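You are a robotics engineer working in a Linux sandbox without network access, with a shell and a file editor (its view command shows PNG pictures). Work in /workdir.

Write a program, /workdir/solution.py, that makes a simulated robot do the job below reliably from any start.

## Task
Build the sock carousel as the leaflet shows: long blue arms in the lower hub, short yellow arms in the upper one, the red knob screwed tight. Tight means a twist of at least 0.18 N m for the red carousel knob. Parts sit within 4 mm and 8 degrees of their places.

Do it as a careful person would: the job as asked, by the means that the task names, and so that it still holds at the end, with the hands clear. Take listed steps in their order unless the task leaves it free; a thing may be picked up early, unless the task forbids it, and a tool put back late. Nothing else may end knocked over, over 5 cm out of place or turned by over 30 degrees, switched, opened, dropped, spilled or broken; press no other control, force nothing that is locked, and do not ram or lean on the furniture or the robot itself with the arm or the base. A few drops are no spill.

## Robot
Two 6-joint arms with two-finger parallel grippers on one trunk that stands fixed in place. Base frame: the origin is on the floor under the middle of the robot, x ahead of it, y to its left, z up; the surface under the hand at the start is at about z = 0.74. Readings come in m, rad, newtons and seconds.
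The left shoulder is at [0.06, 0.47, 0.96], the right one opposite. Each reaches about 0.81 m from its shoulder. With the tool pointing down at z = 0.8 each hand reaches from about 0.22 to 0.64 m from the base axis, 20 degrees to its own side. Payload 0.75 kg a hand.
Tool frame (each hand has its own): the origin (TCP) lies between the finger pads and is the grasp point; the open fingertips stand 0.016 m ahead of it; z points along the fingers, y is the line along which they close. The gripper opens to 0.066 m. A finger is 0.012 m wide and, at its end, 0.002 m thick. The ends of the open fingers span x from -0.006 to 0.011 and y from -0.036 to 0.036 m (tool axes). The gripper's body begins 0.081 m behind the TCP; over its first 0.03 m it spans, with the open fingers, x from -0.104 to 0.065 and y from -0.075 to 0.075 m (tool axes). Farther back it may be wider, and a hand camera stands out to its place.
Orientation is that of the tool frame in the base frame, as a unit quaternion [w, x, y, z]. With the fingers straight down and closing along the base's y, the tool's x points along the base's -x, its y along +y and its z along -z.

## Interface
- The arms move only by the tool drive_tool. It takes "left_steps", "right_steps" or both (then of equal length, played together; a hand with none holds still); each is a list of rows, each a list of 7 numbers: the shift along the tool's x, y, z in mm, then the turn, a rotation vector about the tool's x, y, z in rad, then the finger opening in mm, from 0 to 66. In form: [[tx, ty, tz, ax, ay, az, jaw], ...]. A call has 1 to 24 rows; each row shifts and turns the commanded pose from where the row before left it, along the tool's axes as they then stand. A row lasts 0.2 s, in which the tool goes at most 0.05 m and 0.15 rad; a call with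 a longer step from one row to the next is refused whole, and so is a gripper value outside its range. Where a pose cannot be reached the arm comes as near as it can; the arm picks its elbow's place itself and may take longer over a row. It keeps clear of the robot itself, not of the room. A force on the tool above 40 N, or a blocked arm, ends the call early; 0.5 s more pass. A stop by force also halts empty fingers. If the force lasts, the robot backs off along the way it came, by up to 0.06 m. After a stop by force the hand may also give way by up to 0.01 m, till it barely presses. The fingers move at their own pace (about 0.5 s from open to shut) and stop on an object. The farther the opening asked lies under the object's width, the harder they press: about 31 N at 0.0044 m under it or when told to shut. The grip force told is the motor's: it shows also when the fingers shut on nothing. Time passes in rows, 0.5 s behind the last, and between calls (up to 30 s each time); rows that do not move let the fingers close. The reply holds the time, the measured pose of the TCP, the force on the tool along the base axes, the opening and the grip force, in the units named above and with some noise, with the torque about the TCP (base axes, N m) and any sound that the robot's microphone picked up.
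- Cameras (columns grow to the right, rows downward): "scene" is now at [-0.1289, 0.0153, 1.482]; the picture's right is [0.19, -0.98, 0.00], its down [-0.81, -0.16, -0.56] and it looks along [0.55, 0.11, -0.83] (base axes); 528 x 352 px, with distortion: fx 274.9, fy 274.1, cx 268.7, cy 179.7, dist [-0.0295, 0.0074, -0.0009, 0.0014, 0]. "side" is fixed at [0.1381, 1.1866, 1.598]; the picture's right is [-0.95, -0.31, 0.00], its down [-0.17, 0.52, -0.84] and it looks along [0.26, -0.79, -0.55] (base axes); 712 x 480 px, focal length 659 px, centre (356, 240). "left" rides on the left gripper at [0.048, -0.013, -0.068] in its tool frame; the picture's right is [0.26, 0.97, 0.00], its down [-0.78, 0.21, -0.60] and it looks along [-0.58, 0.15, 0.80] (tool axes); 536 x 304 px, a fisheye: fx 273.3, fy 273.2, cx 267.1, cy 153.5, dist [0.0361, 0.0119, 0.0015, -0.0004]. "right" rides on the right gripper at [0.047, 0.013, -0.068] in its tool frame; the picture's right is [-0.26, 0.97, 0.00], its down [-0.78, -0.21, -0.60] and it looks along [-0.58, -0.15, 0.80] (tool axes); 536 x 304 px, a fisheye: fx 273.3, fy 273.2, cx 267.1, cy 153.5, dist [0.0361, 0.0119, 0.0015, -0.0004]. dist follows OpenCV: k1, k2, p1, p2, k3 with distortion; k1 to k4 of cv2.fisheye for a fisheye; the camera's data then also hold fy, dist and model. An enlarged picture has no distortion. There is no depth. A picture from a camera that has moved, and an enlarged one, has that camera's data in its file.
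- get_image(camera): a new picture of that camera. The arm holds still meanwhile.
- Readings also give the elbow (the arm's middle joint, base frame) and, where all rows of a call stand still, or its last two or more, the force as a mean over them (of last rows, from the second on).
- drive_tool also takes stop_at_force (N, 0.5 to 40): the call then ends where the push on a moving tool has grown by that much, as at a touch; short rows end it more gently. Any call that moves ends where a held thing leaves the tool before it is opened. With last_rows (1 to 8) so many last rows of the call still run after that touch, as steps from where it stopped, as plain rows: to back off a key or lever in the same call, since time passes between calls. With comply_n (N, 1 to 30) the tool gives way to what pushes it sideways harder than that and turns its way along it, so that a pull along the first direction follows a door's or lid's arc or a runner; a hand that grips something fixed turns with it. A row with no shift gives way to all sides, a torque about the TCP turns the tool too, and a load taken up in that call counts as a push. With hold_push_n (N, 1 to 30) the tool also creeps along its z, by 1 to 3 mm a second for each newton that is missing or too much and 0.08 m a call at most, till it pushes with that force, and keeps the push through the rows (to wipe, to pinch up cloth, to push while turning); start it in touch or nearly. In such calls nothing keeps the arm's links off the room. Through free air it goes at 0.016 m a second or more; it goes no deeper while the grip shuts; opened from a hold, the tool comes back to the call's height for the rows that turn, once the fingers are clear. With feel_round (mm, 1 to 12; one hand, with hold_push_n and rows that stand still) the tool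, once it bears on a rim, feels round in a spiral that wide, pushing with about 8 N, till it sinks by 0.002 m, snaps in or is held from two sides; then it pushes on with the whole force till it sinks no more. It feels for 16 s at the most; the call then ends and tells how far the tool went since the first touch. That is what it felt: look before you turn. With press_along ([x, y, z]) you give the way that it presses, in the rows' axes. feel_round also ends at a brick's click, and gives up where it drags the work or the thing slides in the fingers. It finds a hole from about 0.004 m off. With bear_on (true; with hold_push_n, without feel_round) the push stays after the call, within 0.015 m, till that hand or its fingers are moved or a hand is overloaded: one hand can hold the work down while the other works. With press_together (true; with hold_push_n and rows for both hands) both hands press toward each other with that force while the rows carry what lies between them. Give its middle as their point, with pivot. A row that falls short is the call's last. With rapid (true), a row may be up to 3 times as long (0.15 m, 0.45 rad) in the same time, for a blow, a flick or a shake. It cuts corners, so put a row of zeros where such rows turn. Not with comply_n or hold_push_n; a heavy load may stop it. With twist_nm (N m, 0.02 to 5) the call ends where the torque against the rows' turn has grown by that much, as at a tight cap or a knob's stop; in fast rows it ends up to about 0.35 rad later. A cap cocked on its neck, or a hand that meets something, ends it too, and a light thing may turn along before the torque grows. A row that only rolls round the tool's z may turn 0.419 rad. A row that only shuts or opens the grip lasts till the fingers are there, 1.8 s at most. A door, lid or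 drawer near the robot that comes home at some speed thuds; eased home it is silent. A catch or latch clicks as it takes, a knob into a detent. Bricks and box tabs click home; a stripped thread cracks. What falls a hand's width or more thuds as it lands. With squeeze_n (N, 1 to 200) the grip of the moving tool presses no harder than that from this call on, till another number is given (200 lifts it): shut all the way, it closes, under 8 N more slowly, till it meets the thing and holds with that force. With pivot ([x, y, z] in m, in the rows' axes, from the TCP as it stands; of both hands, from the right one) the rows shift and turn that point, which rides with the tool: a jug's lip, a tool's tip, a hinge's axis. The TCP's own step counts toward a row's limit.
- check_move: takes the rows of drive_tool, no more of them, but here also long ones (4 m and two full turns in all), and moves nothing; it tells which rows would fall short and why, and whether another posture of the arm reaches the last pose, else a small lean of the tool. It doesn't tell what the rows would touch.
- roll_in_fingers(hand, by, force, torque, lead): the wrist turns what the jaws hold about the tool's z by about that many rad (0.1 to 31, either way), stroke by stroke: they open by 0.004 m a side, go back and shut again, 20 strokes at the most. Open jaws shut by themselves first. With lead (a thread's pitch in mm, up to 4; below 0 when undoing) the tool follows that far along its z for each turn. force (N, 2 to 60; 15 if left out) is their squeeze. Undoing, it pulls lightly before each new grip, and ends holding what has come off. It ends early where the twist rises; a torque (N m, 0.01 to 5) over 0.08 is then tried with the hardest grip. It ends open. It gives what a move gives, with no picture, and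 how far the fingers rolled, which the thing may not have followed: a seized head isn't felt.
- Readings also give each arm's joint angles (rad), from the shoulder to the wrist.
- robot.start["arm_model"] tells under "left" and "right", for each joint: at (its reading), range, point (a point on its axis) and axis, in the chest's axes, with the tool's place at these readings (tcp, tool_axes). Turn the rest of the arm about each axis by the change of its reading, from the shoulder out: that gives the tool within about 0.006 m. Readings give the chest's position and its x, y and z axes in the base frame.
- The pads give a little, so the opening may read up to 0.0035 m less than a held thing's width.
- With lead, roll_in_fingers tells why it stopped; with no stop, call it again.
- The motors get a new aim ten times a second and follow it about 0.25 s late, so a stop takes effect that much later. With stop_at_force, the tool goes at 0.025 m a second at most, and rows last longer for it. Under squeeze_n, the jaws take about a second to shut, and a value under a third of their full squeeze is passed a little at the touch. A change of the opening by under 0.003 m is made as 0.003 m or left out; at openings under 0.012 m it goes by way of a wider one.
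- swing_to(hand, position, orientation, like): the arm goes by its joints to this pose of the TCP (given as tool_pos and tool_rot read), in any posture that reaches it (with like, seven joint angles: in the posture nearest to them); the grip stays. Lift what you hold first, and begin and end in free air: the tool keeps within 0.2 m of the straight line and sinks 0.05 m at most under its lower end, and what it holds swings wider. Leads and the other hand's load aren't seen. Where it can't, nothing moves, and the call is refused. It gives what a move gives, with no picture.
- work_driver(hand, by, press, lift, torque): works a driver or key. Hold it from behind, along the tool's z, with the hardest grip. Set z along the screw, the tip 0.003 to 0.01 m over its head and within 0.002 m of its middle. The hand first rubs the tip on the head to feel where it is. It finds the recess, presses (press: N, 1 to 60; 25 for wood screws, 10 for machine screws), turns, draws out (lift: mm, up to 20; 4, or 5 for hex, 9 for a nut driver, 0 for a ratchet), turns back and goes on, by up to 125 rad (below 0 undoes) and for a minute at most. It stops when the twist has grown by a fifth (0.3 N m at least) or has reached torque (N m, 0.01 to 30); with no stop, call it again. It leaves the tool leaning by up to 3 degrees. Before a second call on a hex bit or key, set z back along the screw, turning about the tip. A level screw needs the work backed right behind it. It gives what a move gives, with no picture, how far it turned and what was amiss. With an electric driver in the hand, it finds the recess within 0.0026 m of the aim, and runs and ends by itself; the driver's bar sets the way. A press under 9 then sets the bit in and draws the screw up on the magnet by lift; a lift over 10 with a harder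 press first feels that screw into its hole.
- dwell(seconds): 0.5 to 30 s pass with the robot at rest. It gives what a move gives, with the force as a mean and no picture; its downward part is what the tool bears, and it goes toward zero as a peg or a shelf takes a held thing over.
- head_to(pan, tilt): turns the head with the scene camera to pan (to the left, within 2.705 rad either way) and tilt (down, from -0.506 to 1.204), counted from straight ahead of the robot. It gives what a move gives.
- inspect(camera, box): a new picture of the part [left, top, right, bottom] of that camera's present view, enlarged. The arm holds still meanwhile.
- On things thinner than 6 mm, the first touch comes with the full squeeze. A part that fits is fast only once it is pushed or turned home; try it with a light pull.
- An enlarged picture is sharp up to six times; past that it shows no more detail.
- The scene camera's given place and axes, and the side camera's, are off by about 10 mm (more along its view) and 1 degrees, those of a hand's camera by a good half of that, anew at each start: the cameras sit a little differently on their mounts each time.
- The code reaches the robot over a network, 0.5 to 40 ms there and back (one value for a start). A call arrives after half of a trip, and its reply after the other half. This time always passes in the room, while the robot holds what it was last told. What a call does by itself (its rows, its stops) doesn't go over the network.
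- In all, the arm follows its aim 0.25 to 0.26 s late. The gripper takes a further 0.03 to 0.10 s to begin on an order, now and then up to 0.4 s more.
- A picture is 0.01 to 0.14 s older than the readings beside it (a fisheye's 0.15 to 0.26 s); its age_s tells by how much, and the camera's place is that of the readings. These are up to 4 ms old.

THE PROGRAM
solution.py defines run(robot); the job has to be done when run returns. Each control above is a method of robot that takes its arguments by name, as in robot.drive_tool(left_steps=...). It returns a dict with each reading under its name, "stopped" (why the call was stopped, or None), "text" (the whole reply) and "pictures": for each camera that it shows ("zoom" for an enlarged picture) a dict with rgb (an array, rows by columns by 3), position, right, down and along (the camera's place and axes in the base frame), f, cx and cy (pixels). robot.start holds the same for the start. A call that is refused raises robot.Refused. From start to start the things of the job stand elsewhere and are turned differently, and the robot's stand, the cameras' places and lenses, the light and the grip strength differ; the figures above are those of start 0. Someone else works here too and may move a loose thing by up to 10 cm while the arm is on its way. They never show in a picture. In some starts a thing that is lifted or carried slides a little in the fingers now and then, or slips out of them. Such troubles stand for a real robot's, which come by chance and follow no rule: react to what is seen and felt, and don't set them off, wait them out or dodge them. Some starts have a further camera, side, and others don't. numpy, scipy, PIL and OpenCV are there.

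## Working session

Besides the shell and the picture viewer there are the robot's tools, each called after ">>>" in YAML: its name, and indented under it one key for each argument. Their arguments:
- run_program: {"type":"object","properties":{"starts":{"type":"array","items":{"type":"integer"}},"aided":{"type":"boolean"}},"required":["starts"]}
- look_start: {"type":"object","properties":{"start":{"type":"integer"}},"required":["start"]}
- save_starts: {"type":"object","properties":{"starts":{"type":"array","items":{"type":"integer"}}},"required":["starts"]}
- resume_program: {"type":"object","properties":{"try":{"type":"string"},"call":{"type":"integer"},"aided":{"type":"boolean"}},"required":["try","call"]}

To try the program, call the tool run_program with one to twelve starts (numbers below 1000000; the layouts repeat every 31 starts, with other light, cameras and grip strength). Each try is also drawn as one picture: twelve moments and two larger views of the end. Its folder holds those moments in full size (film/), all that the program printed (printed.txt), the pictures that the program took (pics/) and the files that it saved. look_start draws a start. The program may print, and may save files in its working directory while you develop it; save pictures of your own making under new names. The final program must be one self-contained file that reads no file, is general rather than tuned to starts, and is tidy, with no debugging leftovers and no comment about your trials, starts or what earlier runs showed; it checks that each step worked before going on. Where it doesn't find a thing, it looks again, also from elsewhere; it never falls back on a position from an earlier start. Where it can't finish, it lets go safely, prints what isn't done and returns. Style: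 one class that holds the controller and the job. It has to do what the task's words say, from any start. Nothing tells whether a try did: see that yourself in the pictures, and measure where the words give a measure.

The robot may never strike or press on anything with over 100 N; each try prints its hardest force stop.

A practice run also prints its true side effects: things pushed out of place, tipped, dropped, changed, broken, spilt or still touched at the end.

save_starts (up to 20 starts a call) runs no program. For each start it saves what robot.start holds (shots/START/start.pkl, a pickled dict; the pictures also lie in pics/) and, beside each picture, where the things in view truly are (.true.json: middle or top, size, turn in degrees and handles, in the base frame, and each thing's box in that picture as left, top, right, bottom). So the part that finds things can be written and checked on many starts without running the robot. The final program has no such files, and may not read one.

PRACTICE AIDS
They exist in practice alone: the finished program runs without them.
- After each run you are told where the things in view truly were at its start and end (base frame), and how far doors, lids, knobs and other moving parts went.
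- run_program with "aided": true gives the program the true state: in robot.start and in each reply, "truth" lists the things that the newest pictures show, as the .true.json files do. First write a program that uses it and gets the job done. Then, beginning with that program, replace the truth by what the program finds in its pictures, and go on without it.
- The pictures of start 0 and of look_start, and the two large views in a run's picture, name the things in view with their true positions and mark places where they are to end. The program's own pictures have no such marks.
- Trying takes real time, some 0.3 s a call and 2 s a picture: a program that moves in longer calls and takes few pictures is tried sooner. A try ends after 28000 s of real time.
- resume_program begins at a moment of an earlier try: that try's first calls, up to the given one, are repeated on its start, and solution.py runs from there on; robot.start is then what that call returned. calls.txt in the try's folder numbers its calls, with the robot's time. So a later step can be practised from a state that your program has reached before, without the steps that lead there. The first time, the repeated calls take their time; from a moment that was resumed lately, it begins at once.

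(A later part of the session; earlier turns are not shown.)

```bash
cd /workdir; cat src/30_vision.py src/32_mosaic.py src/35_search.py
```

```text
# ---------------------------------------------------------------------------- pictures

def shot_from(picture, pose):
    rgb = picture["rgb"].astype(np.float32)
    logs = np.log(cv2.GaussianBlur(rgb, (0, 0), 0.8) + 6)
    return Record(rgb=rgb, logs=logs, f=picture["f"], centre=np.array([picture["cx"], picture["cy"]]) - 0.5,
                  size=np.array(rgb.shape[1::-1]), pose=pose, layers={}, screens=[], doubt=(0.6, 0.15))


def camera_pose(picture):
    axes = np.transpose([picture["right"], picture["down"], picture["along"]])
    return frame(np.array(picture["position"]) * 1000, Rotation.from_matrix(axes).as_matrix())


def layer(shot, name, blur=0):
    """How far each pixel has a colour (0 to 1), its "light" or "white" share, or its log colour (None)."""
    if (name, blur) not in shot.layers:
        if blur:
            image = cv2.GaussianBlur(layer(shot, name), (0, 0), blur)
        elif name is None:
            image = shot.logs
        elif name == "light":
            image = shot.logs.mean(2)
        elif name == "white":
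            image = shot.logs.min(2)
        else:
            warmth = cv2.blur(np.clip(shot.logs[..., 0] - shot.logs[..., 2], 0, 0.7), (int(0.15 * shot.f),) * 2)
            sides = [shot.logs @ np.float32((a, b - a, -b)) + c * warmth + offset for a, b, c, offset in COLOURS[name]]
            image = np.clip(np.min(sides, 0) / 0.5, 0, 1)
        shot.layers[name, blur] = image
    return shot.layers[name, blur]


def pixels(shot, points):
    local = carry(inv(shot.pose), points)
    return local[..., :2] / np.maximum(local[..., 2:], 1) * shot.f + shot.centre


def inside(shot, spots, margin=4):
    return ((spots > margin) & (spots < shot.size - 1 - margin)).all(-1)


def sample(image, spots):
    spots = spots.astype(np.float32)
    return cv2.remap(image, spots[..., 0], spots[..., 1], cv2.INTER_LINEAR, borderMode=cv2.BORDER_REPLICATE)


def covered(eye, points, screens, colour=None):
    """Which points are hidden by screens, or stand before a screen of their own colour."""
    hidden = np.zeros(len(points), bool)
    rays = (points - eye) / norm(points - eye, axis=1)[:, None]
    for pose, piece, tint in screens:
        near = norm(np.cross(rays, carry(pose, piece.middle) - eye), axis=1) < piece.radius
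        near &= ~hidden
        if near.any():
            back = inv(pose)
            hidden[near] = pierced(piece, carry(back, eye), carry(back, points[near]),
                                   np.inf if colour and tint == colour else 0.998)
    return hidden


def screens_of(things):
    return [(thing.pose, piece, thing.shape.colour if k < thing.shape.shown else None)
            for thing in things for k, piece in enumerate(thing.shape.solids)]


def outline(thing, shot, others=(), pitch=6):
    """Points in a thing's frame on its visible edges, their outward normals in the picture, and their kinds."""
    model, eye = thing.shape, shot.pose[:3, 3]
    lines = [(piece.corners, "rim") for piece in model.solids[:model.shown]]
    lines += [mark for mark in model.marks if carry(inv(thing.pose), eye)[2] > mark[0][0, 2] + 5]
    found = []
    for k, (corners, kind) in enumerate(lines):
        spots = np.clip(pixels(shot, carry(thing.pose, corners)), -5000, 5000)
        first = cv2.convexHull(spots.astype(np.float32), returnPoints=False)[:, 0]
        second = np.roll(first, -1)
        sides = spots[second] - spots[first]
        lengths = norm(sides, axis=1) + 1e-9
        along = np.arange(pitch / 2, lengths.sum(), pitch)
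        side = np.searchsorted(np.cumsum(lengths), along)
        share = 1 - (np.cumsum(lengths)[side] - along) / lengths[side]
        points = corners[first[side]] + share[:, None] * (corners[second[side]] - corners[first[side]])
        normals = (sides[:, ::-1] * (1, -1) / lengths[:, None])[side]
        found.append(np.c_[points, normals, np.full(len(side), EDGE_KINDS.index(kind)), np.full(len(side), k)])
    found = np.vstack(found)
    found = found[inside(shot, pixels(shot, carry(thing.pose, found[:, :3])))]
    world = carry(thing.pose, found[:, :3])
    depth = (world - eye) @ shot.pose[:3, 2]
    beside = world + found[:, 3:5] @ shot.pose[:3, :2].T * (2.5 * depth / shot.f)[:, None]
    beside += (eye - world) * (0.7 / depth)[:, None]
    screens, rim = screens_of([thing, *others]) + shot.screens, found[:, 5] == 0
    hidden = np.zeros(len(found), bool)
    hidden[rim] = covered(eye, beside[rim], screens, model.colour)
    hidden[~rim] = covered(eye, beside[~rim], screens)
    found = found[~hidden]
    return Record(points=found[:, :3], normals=found[:, 3:5], kinds=found[:, 5], line=found[:, 6])


def contrast(shot, colour, kinds, step, blur=0):
    """How well the step from outside to inside fits each edge point's kind, from -1 to 1."""
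    any_step = np.minimum(norm(step(layer(shot, None, blur)), axis=-1) / 0.5, 1)
    rim = step(layer(shot, colour, blur)) if colour else any_step
    dark = np.clip(-step(layer(shot, "light", blur)) / 0.6, -1, 1)
    kinds = kinds[:, None]
    return np.where(kinds == 0, rim, np.where(kinds == 1, dark, any_step))


def find_edges(thing, shot, edge, reach):
    """The picture's edges within a reach of pixels across an outline, and their weights."""
    spots = pixels(shot, carry(thing.pose, edge.points))
    shifts = np.arange(-reach - 3, reach + 3.1, 0.5)
    probes = spots[:, None] + shifts[:, None] * edge.normals[:, None]

    def step(image):
        row = sample(image, probes)
        return (row[:, :-8] + row[:, 1:-7] + row[:, 2:-6] - row[:, 6:-2] - row[:, 7:-1] - row[:, 8:]) / 3

    fitting = np.maximum(contrast(shot, thing.shape.colour, edge.kinds, step) - 0.03, 0)
    strength = np.sqrt(fitting * norm(step(shot.rgb), axis=-1) / 150)
    shifts, each = shifts[4:-4], np.arange(len(spots))
    best = np.argmax((strength * np.exp(-0.5 * (shifts / reach) ** 2))[:, 1:-1], 1) + 1
    before, peak, after = strength[each, best - 1], strength[each, best], strength[each, best + 1]
    shift = shifts[best] + np.clip(0.25 * (before - after) / np.minimum(before - 2 * peak + after, -1e-6), -0.5, 0.5)
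    return spots + shift[:, None] * edge.normals, np.clip((peak - 0.03) / 0.15, 0, 1)


def edge_terms(thing, shot, edge, hits):
    """How far the outline lies from the found edges, and how it moves with the thing and with the camera."""
    relative = inv(shot.pose) @ thing.pose
    local = carry(relative, edge.points)
    miss = ((hits - local[:, :2] / local[:, 2:] * shot.f - shot.centre) * edge.normals).sum(1)
    slope = np.c_[edge.normals, -(edge.normals * local[:, :2]).sum(1) / local[:, 2]] * shot.f / local[:, 2:]
    own = slope @ relative[:3, :3]
    return miss, np.c_[own, np.cross(edge.points, own)], -np.c_[slope, np.cross(local, slope)]


def spread(millimetres, degrees):
    return np.r_[np.broadcast_to(millimetres, 3), np.radians(np.broadcast_to(degrees, 3))]


def fit(things, doubts, shots, reaches=(12, 8, 5, 3, 2, 2)):
    """Moves the things, and the cameras within their doubts, till the outlines lie on the pictures' edges.

    Sets the match of each thing and picture (the share of outline that was found); gives the poses' covariance.
    """
    bodies = [*things, *shots]
    priors = [body.pose for body in bodies]
    stiffness = np.concatenate([*doubts, *(spread(*shot.doubt) for shot in shots)]) ** -2.0
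    for reach in reaches:
        pairs = []
        for (i, thing), (j, shot) in itertools.product(enumerate(things), enumerate(shots, len(things))):
            edge = outline(thing, shot, [other for other in things if other is not thing], 5 + reach / 2)
            rough = thing.shape.rough * shot.f / norm((thing.pose - shot.pose)[:3, 3])
            if len(edge.points):
                pairs.append((i, j, edge, rough, *find_edges(thing, shot, edge, reach + int(rough))))
        for _ in range(3):
            normal, tally = np.diag(stiffness), np.zeros((len(bodies), 2))
            pull = stiffness * np.concatenate([gap(body.pose, prior) for body, prior in zip(bodies, priors)])
            for i, j, edge, rough, hits, weights in pairs:
                miss, *slopes = edge_terms(bodies[i], bodies[j], edge, hits)
                tally[[i, j]] += (weights * (np.abs(miss) < 1.1 + rough)).sum(), len(miss)
                scale = np.hypot(0.4 * reach, rough)
                weights = weights / (1 + (miss / scale) ** 2) ** 2 / (1.25 * scale) ** 2
                slopes, index = np.hstack(slopes), np.r_[6 * i:6 * i + 6, 6 * j:6 * j + 6]
                normal[np.ix_(index, index)] += slopes.T @ (slopes * weights[:, None])
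                pull[index] += slopes.T @ (weights * miss)
            for body, step in zip(bodies, np.linalg.solve(normal, pull).reshape(-1, 6)):
                body.pose = nudge(body.pose, step)
    for body, (found, total) in zip(bodies, tally):
        body.match, body.score = found / max(total, 20), 2 * found - total
    return inv(normal)[:6 * len(things), :6 * len(things)]


def slide(thing, shots, shifts, grain, others=()):
    """For each shift of a thing, how well its outline then fits the pictures, seen at a grain in mm."""
    total, count = np.zeros(len(shifts)), np.zeros(len(shifts))
    for shot in shots:
        size = np.clip(grain * shot.f / norm(carry(thing.pose, thing.shape.middle) - shot.pose[:3, 3]), 1, 16)
        edge = outline(thing, shot, others, max(5, 2 * size))
        if not len(edge.points):
            continue
        spots = pixels(shot, carry(thing.pose, edge.points)[:, None] + shifts)
        across = edge.normals[:, None] * max(size, 1.5)

        def step(image):
            return sample(image, spots - across) - sample(image, spots + across)

        seen = inside(shot, spots, 1)
        total += (contrast(shot, thing.shape.colour, edge.kinds, step, round(size / 2)) * seen).sum(0)
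        count += (0.5 + 0.5 * seen).sum(0)
    return total / np.maximum(count, 10)


def turned(thing, turn):
    """The pose of a thing after a turn about the vertical through its middle."""
    middle = carry(thing.pose, thing.shape.middle)
    return at(*middle) @ rz(turn) @ at(*-middle) @ thing.pose


def best_move(thing, shots, shifts, turns=(0,), others=()):
    """The pose, of all with one of the shifts and turns, in which a thing fits the pictures best."""
    poses = [turned(thing, turn) for turn in turns]
    scores = np.array([slide(Record(shape=thing.shape, pose=pose), shots, shifts, 2, others) for pose in poses])
    turn, shift = np.unravel_index((scores - 0.002 * norm(shifts, axis=1)).argmax(), scores.shape)
    return at(*shifts[shift]) @ poses[turn]


def across(shot, thing, span=10):
    """Shifts of a thing square to the line of sight."""
    return grid(span, 1.25) @ swing_onto(UP, carry(thing.pose, thing.shape.middle) - shot.pose[:3, 3])[:3, :3].T


def grid(span, pitch):
    steps = np.arange(-(span // pitch), span // pitch + 1) * pitch
    return block(steps, steps, (0,))


def boxes_over(spots, size, most, aspect):
    """Boxes within a picture of a size, at most about so many pixels high, that together hold the spots."""
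    low, high = np.clip(spots.min(0), 0, size), np.clip(spots.max(0), 0, size)
    counts = np.maximum(np.ceil((high - low) / (aspect, 1) / most), 1).astype(int)
    half = np.clip((((high - low) / counts + 10) / (aspect, 1)).max(), 60, size[1]) / 2 * np.array([aspect, 1])
    middles = [np.clip(low + (high - low) * (np.array(k) + 0.5) / counts, half, size - half) for k in np.ndindex(*counts)]
    return [[int(value) for value in (*(middle - half), *(middle + half))] for middle in middles]


def stitched(tiles):
    """One picture from enlarged parts of the same view."""
    f = np.mean([tile["f"] for tile in tiles])
    corners = np.array([(np.array([(0, 0), tile["rgb"].shape[1::-1]]) - (tile["cx"], tile["cy"])) * f / tile["f"]
                        for tile in tiles])
    centre = -corners[:, 0].min(0)
    size = tuple((corners[:, 1].max(0) + centre).astype(int).tolist())
    total = np.zeros((size[1], size[0], 4), np.float32)
    for tile in tiles:
        scale, (rows, columns, _) = f / tile["f"], tile["rgb"].shape
        shift = centre - 0.5 - scale * (np.array([tile["cx"], tile["cy"]]) - 0.5)
        weight = np.outer(np.bartlett(rows), np.bartlett(columns))[..., None]
        part = cv2.warpAffine(np.float32(np.dstack([tile["rgb"] * weight, weight])), np.c_[scale * np.eye(2), shift], size)
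        both = (part[..., 3] > 0.005) & (total[..., 3] > 0.005)
        if both.sum() > 200:
            part[..., :3] *= (total[both, :3] / total[both, 3:]).mean(0) / (part[both, :3] / part[both, 3:]).mean(0)
        total += part
    return {**tiles[0], "rgb": total[..., :3] / (total[..., 3:] + 1e-9), "f": f, "cx": centre[0], "cy": centre[1]}


# ---------------------------------------------------------------------------- searching

PLAN = np.dstack([*np.mgrid[250:820:2.0, -620:700:2.0], np.zeros((285, 660))])


def silhouette(shot, screens):
    mask = np.zeros(shot.size[::-1], np.float32)
    for pose, piece, _ in screens:
        corners = carry(pose, piece.corners)
        if carry(inv(shot.pose), corners)[:, 2].min() > 10:
            hull = cv2.convexHull(np.clip(pixels(shot, corners) * 16, -1e5, 1e5).astype(np.int32))
            cv2.fillConvexPoly(mask, hull, 1, shift=4)
    return mask


def unexplained(shot, things):
    """1 where a picture shows neither the robot nor one of the things."""
    mask = (shot.rgb.max(2) > 0) * (1 - silhouette(shot, shot.screens + screens_of(things)))
    return cv2.erode(mask, np.ones((5, 5)), borderValue=0)


def merit(thing, doubt, shots, masks):
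    """Fits a thing, and tells how much of the pictures it then explains."""
    model, area, shots = thing.shape, 0, [Record(**vars(shot)) for shot in shots]
    fit([thing], [doubt], shots, (10, 7, 5, 3, 2))
    if model.colour in (None, "wood"):
        return thing.score
    for shot, mask in zip(shots, masks):
        covers = mask * silhouette(shot, screens_of([thing])[:model.shown])
        area += (covers * (np.minimum(layer(shot, model.colour), 0.6) - 0.15)).sum() * (norm((thing.pose - shot.pose)[:3, 3]) / shot.f) ** 2
    return area * thing.match


def right_way_round(thing, shots, masks):
    """Of all ways in which an arm with the same bar can lie, the one that explains the pictures best."""
    if thing.shape.kind != "arm":
        return thing
    bar, trials = at(thing.shape.end / 2 - 2.6, 0, 4.7), []
    for turn, roll in itertools.product((0, 180), (0, 90, 180, 270)):
        trials.append(Record(**{**vars(thing), "pose": thing.pose @ bar @ rz(turn) @ rx(roll) @ inv(bar)}))
        trials[-1].merit = merit(trials[-1], spread(3, (8, 2, 2)), shots, masks)
    return max(thing, *trials, key=lambda trial: trial.merit)


def plan_view(shots, masks, name, z):
    """The mean of the pictures' layers as they would look from straight above if all lay at one height."""
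    total, count = 0, 0.5
    for shot, mask in zip(shots, masks):
        spots = pixels(shot, PLAN + z * UP)
        seen, view = sample(mask, spots), sample(layer(shot, name, 1), spots)
        usual = 0 if name in COLOURS else np.median(view[seen > 0.5])
        total, count = total + seen * (view - usual), count + seen
    return np.float32(total / count)


def stencil(length, width, rounding, rim, turn):
    """A filter for a rounded rectangle against the rim round it."""
    steps = np.arange(-(np.hypot(length, width) // 4 + rim), np.hypot(length, width) // 4 + rim + 1) * 2
    local = np.abs(carry(rz(-turn), block(steps, steps, (0,)))[:, :2]) - (length / 2, width / 2) + rounding
    outside = norm(np.maximum(local, 0), axis=1) + np.minimum(local.max(1), 0) - rounding
    body, ring_round = np.clip(0.5 - outside / 2, 0, 1), np.clip(rim / 2 + 0.5 - np.abs(outside - 1 - rim / 2), 0, 1)
    return np.float32(body / body.sum() - ring_round / ring_round.sum()).reshape(len(steps), -1)


def blobs(shots, masks, sign, region, count):
    """The poses in a region at which the pictures show a sign most clearly."""
    best, poses = np.full(PLAN.shape[:2], -np.inf), np.zeros((*PLAN.shape[:2], 2))
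    filters = [sign.polarity * stencil(*sign.outline, turn) for turn in sign.turns]
    for z in sign.heights:
        view = plan_view(shots, masks, sign.layer, TABLE + z)
        for turn, kernel in zip(sign.turns, filters):
            response = cv2.filter2D(view, -1, kernel)
            poses[response > best] = TABLE + z, turn
            best = np.maximum(best, response)
    best[~region], found = -np.inf, []
    for _ in range(count):
        index = np.unravel_index(best.argmax(), best.shape)
        found.append(at(*PLAN[index][:2], poses[index][0]) @ rz(poses[index][1]))
        best[(np.abs(carry(inv(found[-1]), PLAN)[..., :2]) < np.array(sign.outline[:2]) / 2 + 10).all(-1)] = -np.inf
    return found


def signs(model):
    """What gives a thing away from above, with the poses that it may then have."""
    def sign(name, outline, heights, anchor, rests=(np.eye(4),), turns=(0,), polarity=1, count=2):
        return Record(layer=name, outline=outline, heights=heights, turns=turns, polarity=polarity, count=count,
                      poses=[rest @ at(*-np.array(anchor)) for rest in rests])

    if model.kind == "board":
        return [sign("wood", (260, 250, 0, 16), [8], 8 * UP, turns=range(-15, 16, 3), count=1)]
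    if model.kind == "foot":
        return [sign("light", (150, 150, 75, 20), [10], 10 * UP, polarity=-1)]
    if model.kind == "arm":
        rests = [rz(turn) @ rx(roll) for turn in (0, 180) for roll in (0, 90, -90, 180)]
        return [sign(model.colour, (model.end + 5, 10, 0, 8), [8, 20, 32, 41], (model.end / 2 - 2.6, 0, 4.7), rests,
                     range(0, 180, 4), count=3)]
    if model.colour:
        width = HOLDS[model.kind][0]
        rests = [rz(turn) for turn in (range(0, 72, 9) if model.kind == "hub" else (0,))]
        return [sign(model.colour, (width, width, width / 2, 10), [20], 16 * UP, rests)]
    return [sign("white", (10, 10, 5, 5), model.height + np.array([0, 8]), model.height * UP, polarity=-1, count=3)]
```

```bash
cd /workdir; cat src/40_motion.py src/50_looking.py src/55_calibrating.py
```

```text
class CarouselBuilder:
    """Finds the parts, calibrates both arms on them, and builds the carousel."""

    def __init__(self, robot):
        self.robot = robot
        self.hands = self.left, self.right = [self.new_hand(name) for name in ("left", "right")]
        self.things, self.boards, self.sightings, self.lost = [], [], [], []
        self.front, self.eye = np.array([300.0, 0, TABLE]), None
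        self.random, self.daring = np.random.default_rng(0), 0
        self.note(robot.start)

    def new_hand(self, name):
        start = self.robot.start
        hand = hand_from(start["arm_model"][name], np.array(start["chest position"]))
        hand.name, hand.side = name, np.sign(hand.shoulder[1])
        hand.mount = hand.nominal = inv(tool_reading(start, name)) @ camera_pose(start["pictures"][name])
        hand.offset, hand.band, hand.slack = np.zeros(6), np.zeros((2, 6)), np.zeros(6)
        hand.aim, hand.jaw, hand.held, hand.grip, hand.span = None, 66.0, None, None, 0
        return hand

    # ------------------------------------------------------------------------ moving

    def note(self, reply):
        """Takes over the readings of a reply."""
        self.reply, self.rested = reply, False
        for hand in self.hands:
            joints = hand.zero + hand.sign * np.degrees(reply[hand.name + "_joint angles"])[hand.moving]
            hand.read = joints + joint_step(hand, joints, gap(forward(hand, joints), tool_reading(reply, hand.name)), 2)
            hand.width = reply[hand.name + "_width"] * 1000
            self.update(hand)

    def check(self, reply):
        """Takes over the reply to a move, and raises if the move was cut short or a part slipped out."""
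        self.note(reply)
        for hand in self.hands:
            if hand.held and hand.width < hand.span - 4:
                thing, hand.held = hand.held, None
                self.miss(thing, "slipped out of the fingers")
        if reply["stopped"] or " short" in reply["text"]:
            raise RuntimeError(reply["stopped"] or "a move fell short")

    def miss(self, thing, why):
        self.things.remove(thing)
        self.lost.append(thing)
        raise RuntimeError("the %s %s" % (thing.name, why))

    def update(self, hand):
        hand.q = hand.read + hand.offset
        hand.pose = forward(hand, hand.q)
        if hand.held:
            hand.held.pose = hand.pose @ hand.grip

    def rest(self):
        if not self.rested:
            self.check(self.robot.dwell(seconds=0.5))
            self.rested = True

    def lead(self, hand, q, way):
        """The command that brings the joints to q against sag and friction when they move the given ways."""
        low, high = friction_band(hand, q) + hand.band
        return q - hand.offset + (low + high) / 2 + way * (high - low) / 2

    def learn(self, hand, moved):
        """Learns the friction from where the joints that moved freely came to rest."""
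        for joint in np.flatnonzero(np.abs(moved) > 0.05):
            way = np.sign(moved[joint])
            miss = np.clip((hand.aim - self.lead(hand, hand.q, way))[joint], -0.4, 0.4)
            hand.band[:, joint] += miss * np.array([0.3, 0.15])[::-int(way)]

    def swing(self, hand, q):
        """One move along a straight line in joint space."""
        way = np.clip((q - hand.q) / 0.3, -1, 1)
        aim = np.clip(self.lead(hand, q, way), hand.low, hand.high)
        pose, like = forward(hand, aim), np.zeros(7)
        like[hand.moving] = np.radians((aim - hand.zero) * hand.sign)
        self.check(self.robot.swing_to(
            hand=hand.name, position=(pose[:3, 3] / 1000).tolist(), like=like.tolist(),
            orientation=np.roll(Rotation.from_matrix(pose[:3, :3]).as_quat(), 1).tolist()))
        hand.aim, hand.slack = aim, way * self.play(hand)

    def drive(self, hand, aims):
        """Plays commanded joint angles as rows."""
        rows, pose = [], forward(hand, hand.aim)
        for aim in aims:
            first, goal = pose, forward(hand, aim)
            step = gap(first, goal)
            count = int(max(norm(step[:3]) / 45, norm(step[3:]) / 0.14)) + 1
            for k in range(1, count + 1):
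                following = between(first, goal, k / count)
                rows.append([*gap(pose, following).tolist(), float(hand.jaw)])
                pose = following
        for k in range(0, len(rows), 24):
            self.check(self.robot.drive_tool(**{hand.name + "_steps": rows[k:k + 24]}))
        hand.aim = aims[-1]

    def follow(self, hand, path, free=True):
        """Moves through joint angles, a row for each."""
        before = hand.q
        ways = np.clip(np.diff([before, *path], axis=0) * len(path) / 0.2, -1, 1)
        self.drive(hand, [self.lead(hand, q, way) for q, way in zip([before, *path], [ways[0], *ways])])
        hand.slack = ways[-1] * self.play(hand)
        if free:
            self.learn(hand, (hand.q - before) * (ways[-1] == np.sign(hand.q - before)))

    def play(self, hand):
        """Half the width of the band in which each joint sticks."""
        low, high = friction_band(hand, hand.q) + hand.band
        return np.maximum(high - low, 0.1) / 2

    def shift(self, hand, vector, pitch=4.0):
        """Shifts the command without turning it, which the arm follows more finely than a turn."""
        command, before = forward(hand, hand.aim), hand.q
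        options = postures(hand, at(*vector) @ command)
        if not options:
            raise RuntimeError("a shift is out of reach")
        count = min(int(norm(vector) / pitch) + 1, 24)
        row = [*(command[:3, :3].T @ vector / count).tolist(), 0, 0, 0, float(hand.jaw)]
        self.check(self.robot.drive_tool(**{hand.name + "_steps": [row] * count}))
        aim = min(options, key=lambda option: np.abs(option - hand.aim).max())
        moved, play = hand.q - before, self.play(hand)
        hand.slack = np.clip(hand.slack + aim - hand.aim - moved, -play, play)
        along = (np.abs(moved) > 0.08) & (moved * (aim - hand.aim) > 0)
        hand.slack[along], hand.aim = (np.sign(moved) * play)[along], aim

    def creep(self, hand, point, target, pitch=4.0):
        """Shifts the command so that a point of the tool's frame gets to a target, taking up the joints' play."""
        motion, play = jacobian(hand, hand.q), self.play(hand)
        effect = hand.pose[:3, :3] @ (adjoint(at(*point)) @ motion)[:3]
        rates = np.transpose([joint_step(hand, hand.q, np.r_[axis, 0, 0, 0]) for axis in hand.pose[:3, :3]])
        vector = error = target - carry(hand.pose, point)
        for _ in range(80):
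            taken = hand.slack + rates @ vector
            vector = vector + 0.4 * (error - effect @ (taken - np.clip(taken, -play, play)))
        self.shift(hand, vector, pitch)
        return target - carry(hand.pose, point)

    def line(self, hand, q, goal, pitch):
        """Joint angles along the straight line from a posture to a tool pose, or None."""
        first, path = forward(hand, q), []
        step = gap(first, goal)
        count = int(max(norm(step[:3]), norm(step[3:]) * 150) / pitch) + 1
        for k in range(1, count + 1):
            options = postures(hand, between(first, goal, k / count))
            q, last = min(options, key=lambda option: np.abs(option - q).max(), default=q + 360), q
            if np.abs(q - last).max() > 4 + pitch or (q < hand.low + 1).any() or (q > hand.high - 1).any():
                return None
            path.append(q)
        return path

    def glide(self, hand, goal, pitch=12, free=True):
        """Moves the tool straight to a pose, a pitch in mm for each row."""
        path = self.line(hand, hand.q, goal, pitch)
        if path is None:
            raise RuntimeError("a straight move is out of reach")
        self.follow(hand, path, free)

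    def set_jaw(self, hand, opening, squeeze=200):
        hand.jaw = opening
        self.note(self.robot.drive_tool(**{hand.name + "_steps": [[0, 0, 0, 0, 0, 0, float(opening)]] * 2},
                                        squeeze_n=squeeze))

    # ------------------------------------------------------------------------ keeping clear

    def obstacles(self, hand, but=(), other=None):
        """Points on all that a hand could meet, with the other hand in a posture or where it is."""
        clouds = [carry(thing.pose, thing.shape.points) for thing in self.things + self.boards
                  if thing is not hand.held and thing not in but]
        return np.vstack([*clouds, LEAFLET_ROOM + self.front, self.arm_points(self.other(hand), other)])

    def arm_points(self, hand, q=None):
        _, elbow, _, tool = links(hand, hand.q if q is None else q)
        return np.vstack([carry(tool, hand_points(opening(hand))), carry(elbow, FOREARM_POINTS)])

    def other(self, hand):
        return self.right if hand is self.left else self.left

    def floor(self, points):
        """The height of the table, a board or the robot's stand under points."""
        level = np.where(points[:, 0] < STAND_FRONT, STAND_TOP, TABLE)
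        for board in self.boards:
            over = (np.abs(carry(inv(board.pose), points)[:, :2]) < board.shape.half).all(1)
            level[over] = TABLE + BOARD_TOP
        return level

    def clearance(self, hand, q, cloud, jaw, load=None, limit=60.0):
        """The least room that the arm, its hand and what it carries have in a posture."""
        _, elbow, wrist, tool = links(hand, q)
        bodies = hand_bodies(jaw, load)
        room = room_round(bodies, carry(inv(tool), cloud), limit)
        corners = np.vstack([carry(tool @ pose, piece.corners) - pad * UP for pose, piece, pad in bodies]
                            + [wrist[:3, 3] - WRIST_RADIUS * UP])
        along = carry(inv(elbow), cloud)
        along[:, 2] -= np.clip(along[:, 2], 0, hand.fore)
        return min(room, (corners[:, 2] - self.floor(corners)).min(), norm(along, axis=1).min() - WRIST_RADIUS)

    def room(self, hand, q, cloud):
        """The clearance of a hand as it is, with what it holds."""
        return self.clearance(hand, q, cloud, opening(hand), hand.held and Record(shape=hand.held.shape, grip=hand.grip))

    def passable(self, hand, a, b, cloud, margin):
        """Whether the line in joint space keeps a margin, which may be less near its ends."""
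        poses = [forward(hand, a + (b - a) * share) for share in np.linspace(0, 1, 5)]
        length = sum(norm(gap(p, q) * (1, 1, 1, 130, 130, 130)) for p, q in zip(poses, poses[1:])) + 1
        first, last, done = self.room(hand, a, cloud), self.room(hand, b, cloud), 8
        while done < length:
            spare = self.room(hand, a + (b - a) * done / length, cloud) - min(
                margin, first - 3 + 0.15 * done, last - 3 + 0.15 * (length - done))
            if spare < 0:
                return False
            done += 10 + spare
        return last > 0

    def raised(self, hand, q):
        """Postures above and behind one."""
        pose, found = forward(hand, q), []
        home = unit((hand.shoulder - pose[:3, 3]) * (1, 1, 0))
        for rise, back, out in (60, 0, 0), (130, 30, 0), (60, 90, 0), (220, 90, 0), (10, 0, 70):
            options = postures(hand, at(*(rise * UP + back * home)) @ pose @ at(z=-out))
            options = [option for option in options if (option > hand.low + 3).all() and (option < hand.high - 3).all()]
            found += sorted(options, key=lambda option: np.abs(option - q).max())[:1]
        return found

    def route(self, hand, goal, margin=25):
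        """Postures through which the hand gets to a goal in free air, or None."""
        cloud = self.obstacles(hand)
        if self.passable(hand, hand.q, goal, cloud, margin):
            return [goal]
        park = self.park_posture(hand)
        vias = [*self.raised(hand, hand.q), *self.raised(hand, goal), *self.raised(hand, (hand.q + goal) / 2),
                park, np.r_[park[:5], hand.q[5]], np.r_[park[:5], goal[5]]]
        nodes = [hand.q, goal, *(via for via in vias if self.room(hand, via, cloud) > margin)]
        pace = np.array([1, 1, 1, 0.5, 0.5, 0.3])
        costs = np.array([[np.abs((a - b) * pace).max() + 15 for b in nodes] for a in nodes])
        costs[0, 1], checked = np.inf, set()
        while True:
            lengths, previous = dijkstra(costs, indices=0, return_predecessors=True)
            if np.isinf(lengths[1]):
                return None
            way = [1]
            while way[0]:
                way.insert(0, previous[way[0]])
            for i, j in zip(way, way[1:]):
                if (i, j) not in checked and not self.passable(hand, nodes[i], nodes[j], cloud, margin):
                    costs[i, j] = np.inf
                    break
                checked.add((i, j))
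            else:
                return [nodes[i] for i in way[1:]]

    def travel(self, hand, goal, polite=True):
        """Goes to a posture through free air; the other hand makes way if it has to and is empty."""
        other = self.other(hand)
        polite = polite and not other.held and np.abs(other.q - self.park_posture(other)).max() > 5
        crowded = polite and self.room(hand, goal, self.arm_points(other)) < 24
        way = None if crowded else self.route(hand, goal)
        if way is None and polite:
            self.park(other)
        way = way or self.route(hand, goal) or self.route(hand, goal, 10)
        if way is None:
            raise RuntimeError("no free way for the %s hand" % hand.name)
        for goal in way:
            self.leg(hand, goal)

    def leg(self, hand, goal):
        """Follows a line in joint space, in halves where the robot would not take it in one swing."""
        places = np.array([forward(hand, q)[:3, 3] for q in np.linspace(hand.q, goal, 9)])
        bulge = norm(places - np.linspace(places[0], places[-1], 9), axis=1).max()
        if bulge < 130 and places[:, 2].min() > min(places[0, 2], places[-1, 2]) - 30:
            try:
                return self.swing(hand, goal)
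            except self.robot.Refused:
                if np.abs(goal - hand.q).max() < 15:
                    raise
        self.leg(hand, (hand.q + goal) / 2)
        self.leg(hand, goal)

    def park_posture(self, hand):
        return inverse(hand, at(300, hand.shoulder[1] + 60 * hand.side, 1030) @ rz(15 * hand.side) @ ry(170))

    def park(self, hand):
        if np.abs(hand.q - self.park_posture(hand)).max() > 3:
            self.travel(hand, self.park_posture(hand), False)

    # ------------------------------------------------------------------------ looking

    def screens(self, *hands):
        """The robot's hands and forearms, which hide things from the cameras."""
        found = []
        for hand in hands or self.hands:
            found += [(pose, piece, None) for pose, piece in zip(finger_poses(hand.pose, hand.width), FINGERS)]
            found += [(hand.pose, piece, None) for piece in HAND_BODY[:3]]
            found.append((links(hand, hand.q)[1], FOREARM, None))
        return found

    def enlarged(self, camera, spots, most):
        lens = self.robot.start["pictures"][camera]
        boxes = boxes_over(spots * lens["f"] + (lens["cx"], lens["cy"]), np.array(lens["rgb"].shape[1::-1]), most,
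                           1.5 if camera == "scene" else 1)
        self.rest()
        return stitched([self.robot.inspect(camera=camera, box=box)["pictures"]["zoom"] for box in boxes])

    def snap(self, hand, points, margin=12, most=300):
        """An enlarged picture from a hand's camera that holds the points."""
        self.rest()
        pose = hand.pose @ hand.mount
        local = (carry(inv(pose), points)[:, None] + ring(margin, 0, 8)).reshape(-1, 3)
        aside = norm(local[:, :2], axis=1, keepdims=True)
        spots = local[:, :2] / aside * np.minimum(np.arctan2(aside, local[:, 2:]), 0.9)
        shot = shot_from(self.enlarged(hand.name, spots, most), pose)
        shot.hand, shot.read, shot.screens, shot.points = hand, hand.read, self.screens(), points
        return shot

    def overview(self, points, margin=15):
        """An enlarged picture from the scene camera that holds the points."""
        local = (carry(inv(self.eye), points)[:, None] + ring(margin, 0, 8)).reshape(-1, 3)
        shot = shot_from(self.enlarged("scene", local[:, :2] / local[:, 2:], 85), self.eye)
        shot.screens, shot.doubt = self.screens(), (1.0, 0.05)
        return shot

    def viewpoint(self, hand, points, span, bearing, rise, roll=None, extra=np.zeros((0, 3)), screens=()):
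        """A free posture from which the hand's camera sees points from about a bearing and an elevation."""
        cloud, target = np.vstack([self.obstacles(hand), extra]), (points.min(0) + points.max(0)) / 2
        sight, options = unit(hand.mount[:3, :3] @ (0, -0.17, 1)), []
        held = swing_onto(sight, UP) @ at(*-hand.mount[:3, 3])
        for turn, tilt, far in itertools.product(range(-80, 81, 20), (0, -12, 12, -25), (1, 1.3)):
            view = at(*target) @ rz(bearing + turn) @ ry(-90 - min(rise + tilt, 90)) @ at(z=-span * far)
            for spin in range(-180, 180, 24):
                q = inverse(hand, view @ rz(spin) @ held, 8)
                if q is not None:
                    effort = np.abs(q - hand.q).max() / 6 if roll is None else abs(q[5] - roll)
                    options.append((abs(turn) * np.cos(np.radians(rise)) + abs(tilt) + 40 * (far - 1) + effort + abs(q[3]) / 6, q))
        best, least = None, np.inf
        for cost, q in sorted(options, key=lambda option: option[0]):
            if cost > least:
                break
            cost += 150 * self.hidden(hand, q, points, screens)
            if cost < least and self.room(hand, q, cloud) > 25:
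                best, least = q, cost
        return best

    def hidden(self, hand, q, points, screens=()):
        """The share of points that a hand's camera would not see from a posture."""
        tool = forward(hand, q)
        camera = tool @ hand.mount
        fingers = [(pose, piece, None) for pose, piece in zip(finger_poses(tool, hand.jaw - 4), FINGERS)]
        local = carry(inv(camera), points)
        return (covered(camera[:3, 3], points, [*fingers, *screens]) | (np.abs(local[:, 1]) > 0.55 * local[:, 2])).mean()

    def look(self, hand, points, span, bearing, rise, margin=12, most=300, **options):
        """Takes a hand's camera to see points; gives its picture, or None where it cannot get to."""
        q = self.viewpoint(hand, points, span, bearing, rise, **options)
        if q is None:
            return None
        self.travel(hand, q)
        return self.snap(hand, points, margin, most)

    def locate(self, thing, shots, span, turns=(0,), doubt=(8, 6)):
        """Searches a thing within a span of where it is expected, and fits it to the pictures."""
        shifts = np.vstack([grid(span, 2.5) + (0, 0, z) for z in ((-5, 0, 5) if len(shots) > 1 else (0,))])
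        thing.pose = best_move(thing, shots, shifts, turns)
        fit([thing], [spread(*doubt)], [Record(**vars(shot)) for shot in shots], (20, 14, 10, 6, 4, 3, 2))
        return thing.match

    # ------------------------------------------------------------------------ calibrating

    def camera(self, hand, read):
        return forward(hand, read + hand.offset) @ hand.mount

    def record(self, thing, shot):
        """Keeps where one picture shows a thing, as seen from the camera."""
        seen = Record(shape=thing.shape, pose=thing.pose)
        still = Record(**{**vars(shot), "doubt": (0.01, 0.001)})
        covariance = fit([seen], [spread(10, 10)], [still], (3, 2))
        if seen.match > 0.6:
            lever = adjoint(inv(shot.pose) @ seen.pose)
            covariance += lever @ np.diag(spread(0.2, 0.1) ** 2) @ lever.T
            self.sightings.append(Record(hand=shot.hand, read=shot.read, relative=inv(still.pose) @ seen.pose,
                                         weight=inv(np.linalg.cholesky(covariance)), place=thing.place))

    def calibrate(self):
        """Finds the joint offsets and camera mounts with which all sightings of each thing agree."""
        places = list({id(sighting.place): sighting.place for sighting in self.sightings}.values())
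        first = {id(body): 12 * k for k, body in enumerate(self.hands)}
        first.update({id(place): 24 + 6 * k for k, place in enumerate(places)})
        stiffness = np.concatenate([[0.6, 0.6, 0.6, 2, 2, 2], spread(7, 0.6)] * 2 + [spread(100, 30)] * len(places)) ** -2.0
        for tolerance in 1e5, 1e3, 100, 30, 30:
            normal, pull = np.diag(stiffness), np.zeros(len(stiffness))
            pull[:24] = stiffness[:24] * np.concatenate([np.r_[-hand.offset, gap(hand.mount, hand.nominal)]
                                                         for hand in self.hands])
            for place in places:
                if place.flat:
                    index = first[id(place)] + np.array([2, 3, 4])
                    weights = np.array([2, 0.002, 0.002]) ** -2.0
                    normal[index, index] += weights
                    pull[index] += weights * (TABLE - place.pose[2, 3], -place.pose[2, 1], place.pose[2, 0])
            for sighting in self.sightings:
                hand, relative = sighting.hand, sighting.relative
                miss = sighting.weight @ gap(self.camera(hand, sighting.read) @ relative, sighting.place.pose)
                slopes = sighting.weight @ np.c_[adjoint(hand.mount @ relative) @ jacobian(hand, sighting.read + hand.offset),
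                                                 adjoint(relative), -np.eye(6)]
                index = np.r_[first[id(hand)] + np.arange(12), first[id(sighting.place)] + np.arange(6)]
                sighting.miss, trust = norm(miss), 1 / (1 + miss @ miss / tolerance)
                normal[np.ix_(index, index)] += trust * slopes.T @ slopes
                pull[index] += trust * slopes.T @ miss
            steps = np.linalg.solve(normal, pull).reshape(-1, 6)
            for hand, offset, mount in zip(self.hands, steps[0:4:2], steps[1:4:2]):
                hand.offset, hand.mount = hand.offset + offset, nudge(hand.mount, mount)
                self.update(hand)
            for place, step in zip(places, steps[4:]):
                place.pose = nudge(place.pose, step)

    def calibrate_on(self, hand, hub):
        """Looks at a hub from all round, and calibrates the hand after each look."""
        home = heading(hand.shoulder - hub.pose[:3, 3])
        hub.place, turns = Record(pose=hub.pose, flat=False), range(0, 72, 9)
        for turn, rise, roll in (0, 70, 0), (0, 80, -110), (50, 45, 0), (0, 35, 0), (-50, 45, 0), (0, 80, 110):
            shot = self.look(hand, carry(hub.pose, hub.shape.key), 130, home + turn, rise, 15 + 3 * len(turns), roll=roll)
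            seen = Record(shape=hub.shape, pose=hub.pose, place=hub.place)
            if shot and self.locate(seen, [shot], 40, turns) > 0.7:
                if len(turns) > 1:
                    hub.place.pose, turns = seen.pose, (0,)
                self.record(seen, shot)
                self.calibrate()
                hub.pose = hub.place.pose
```

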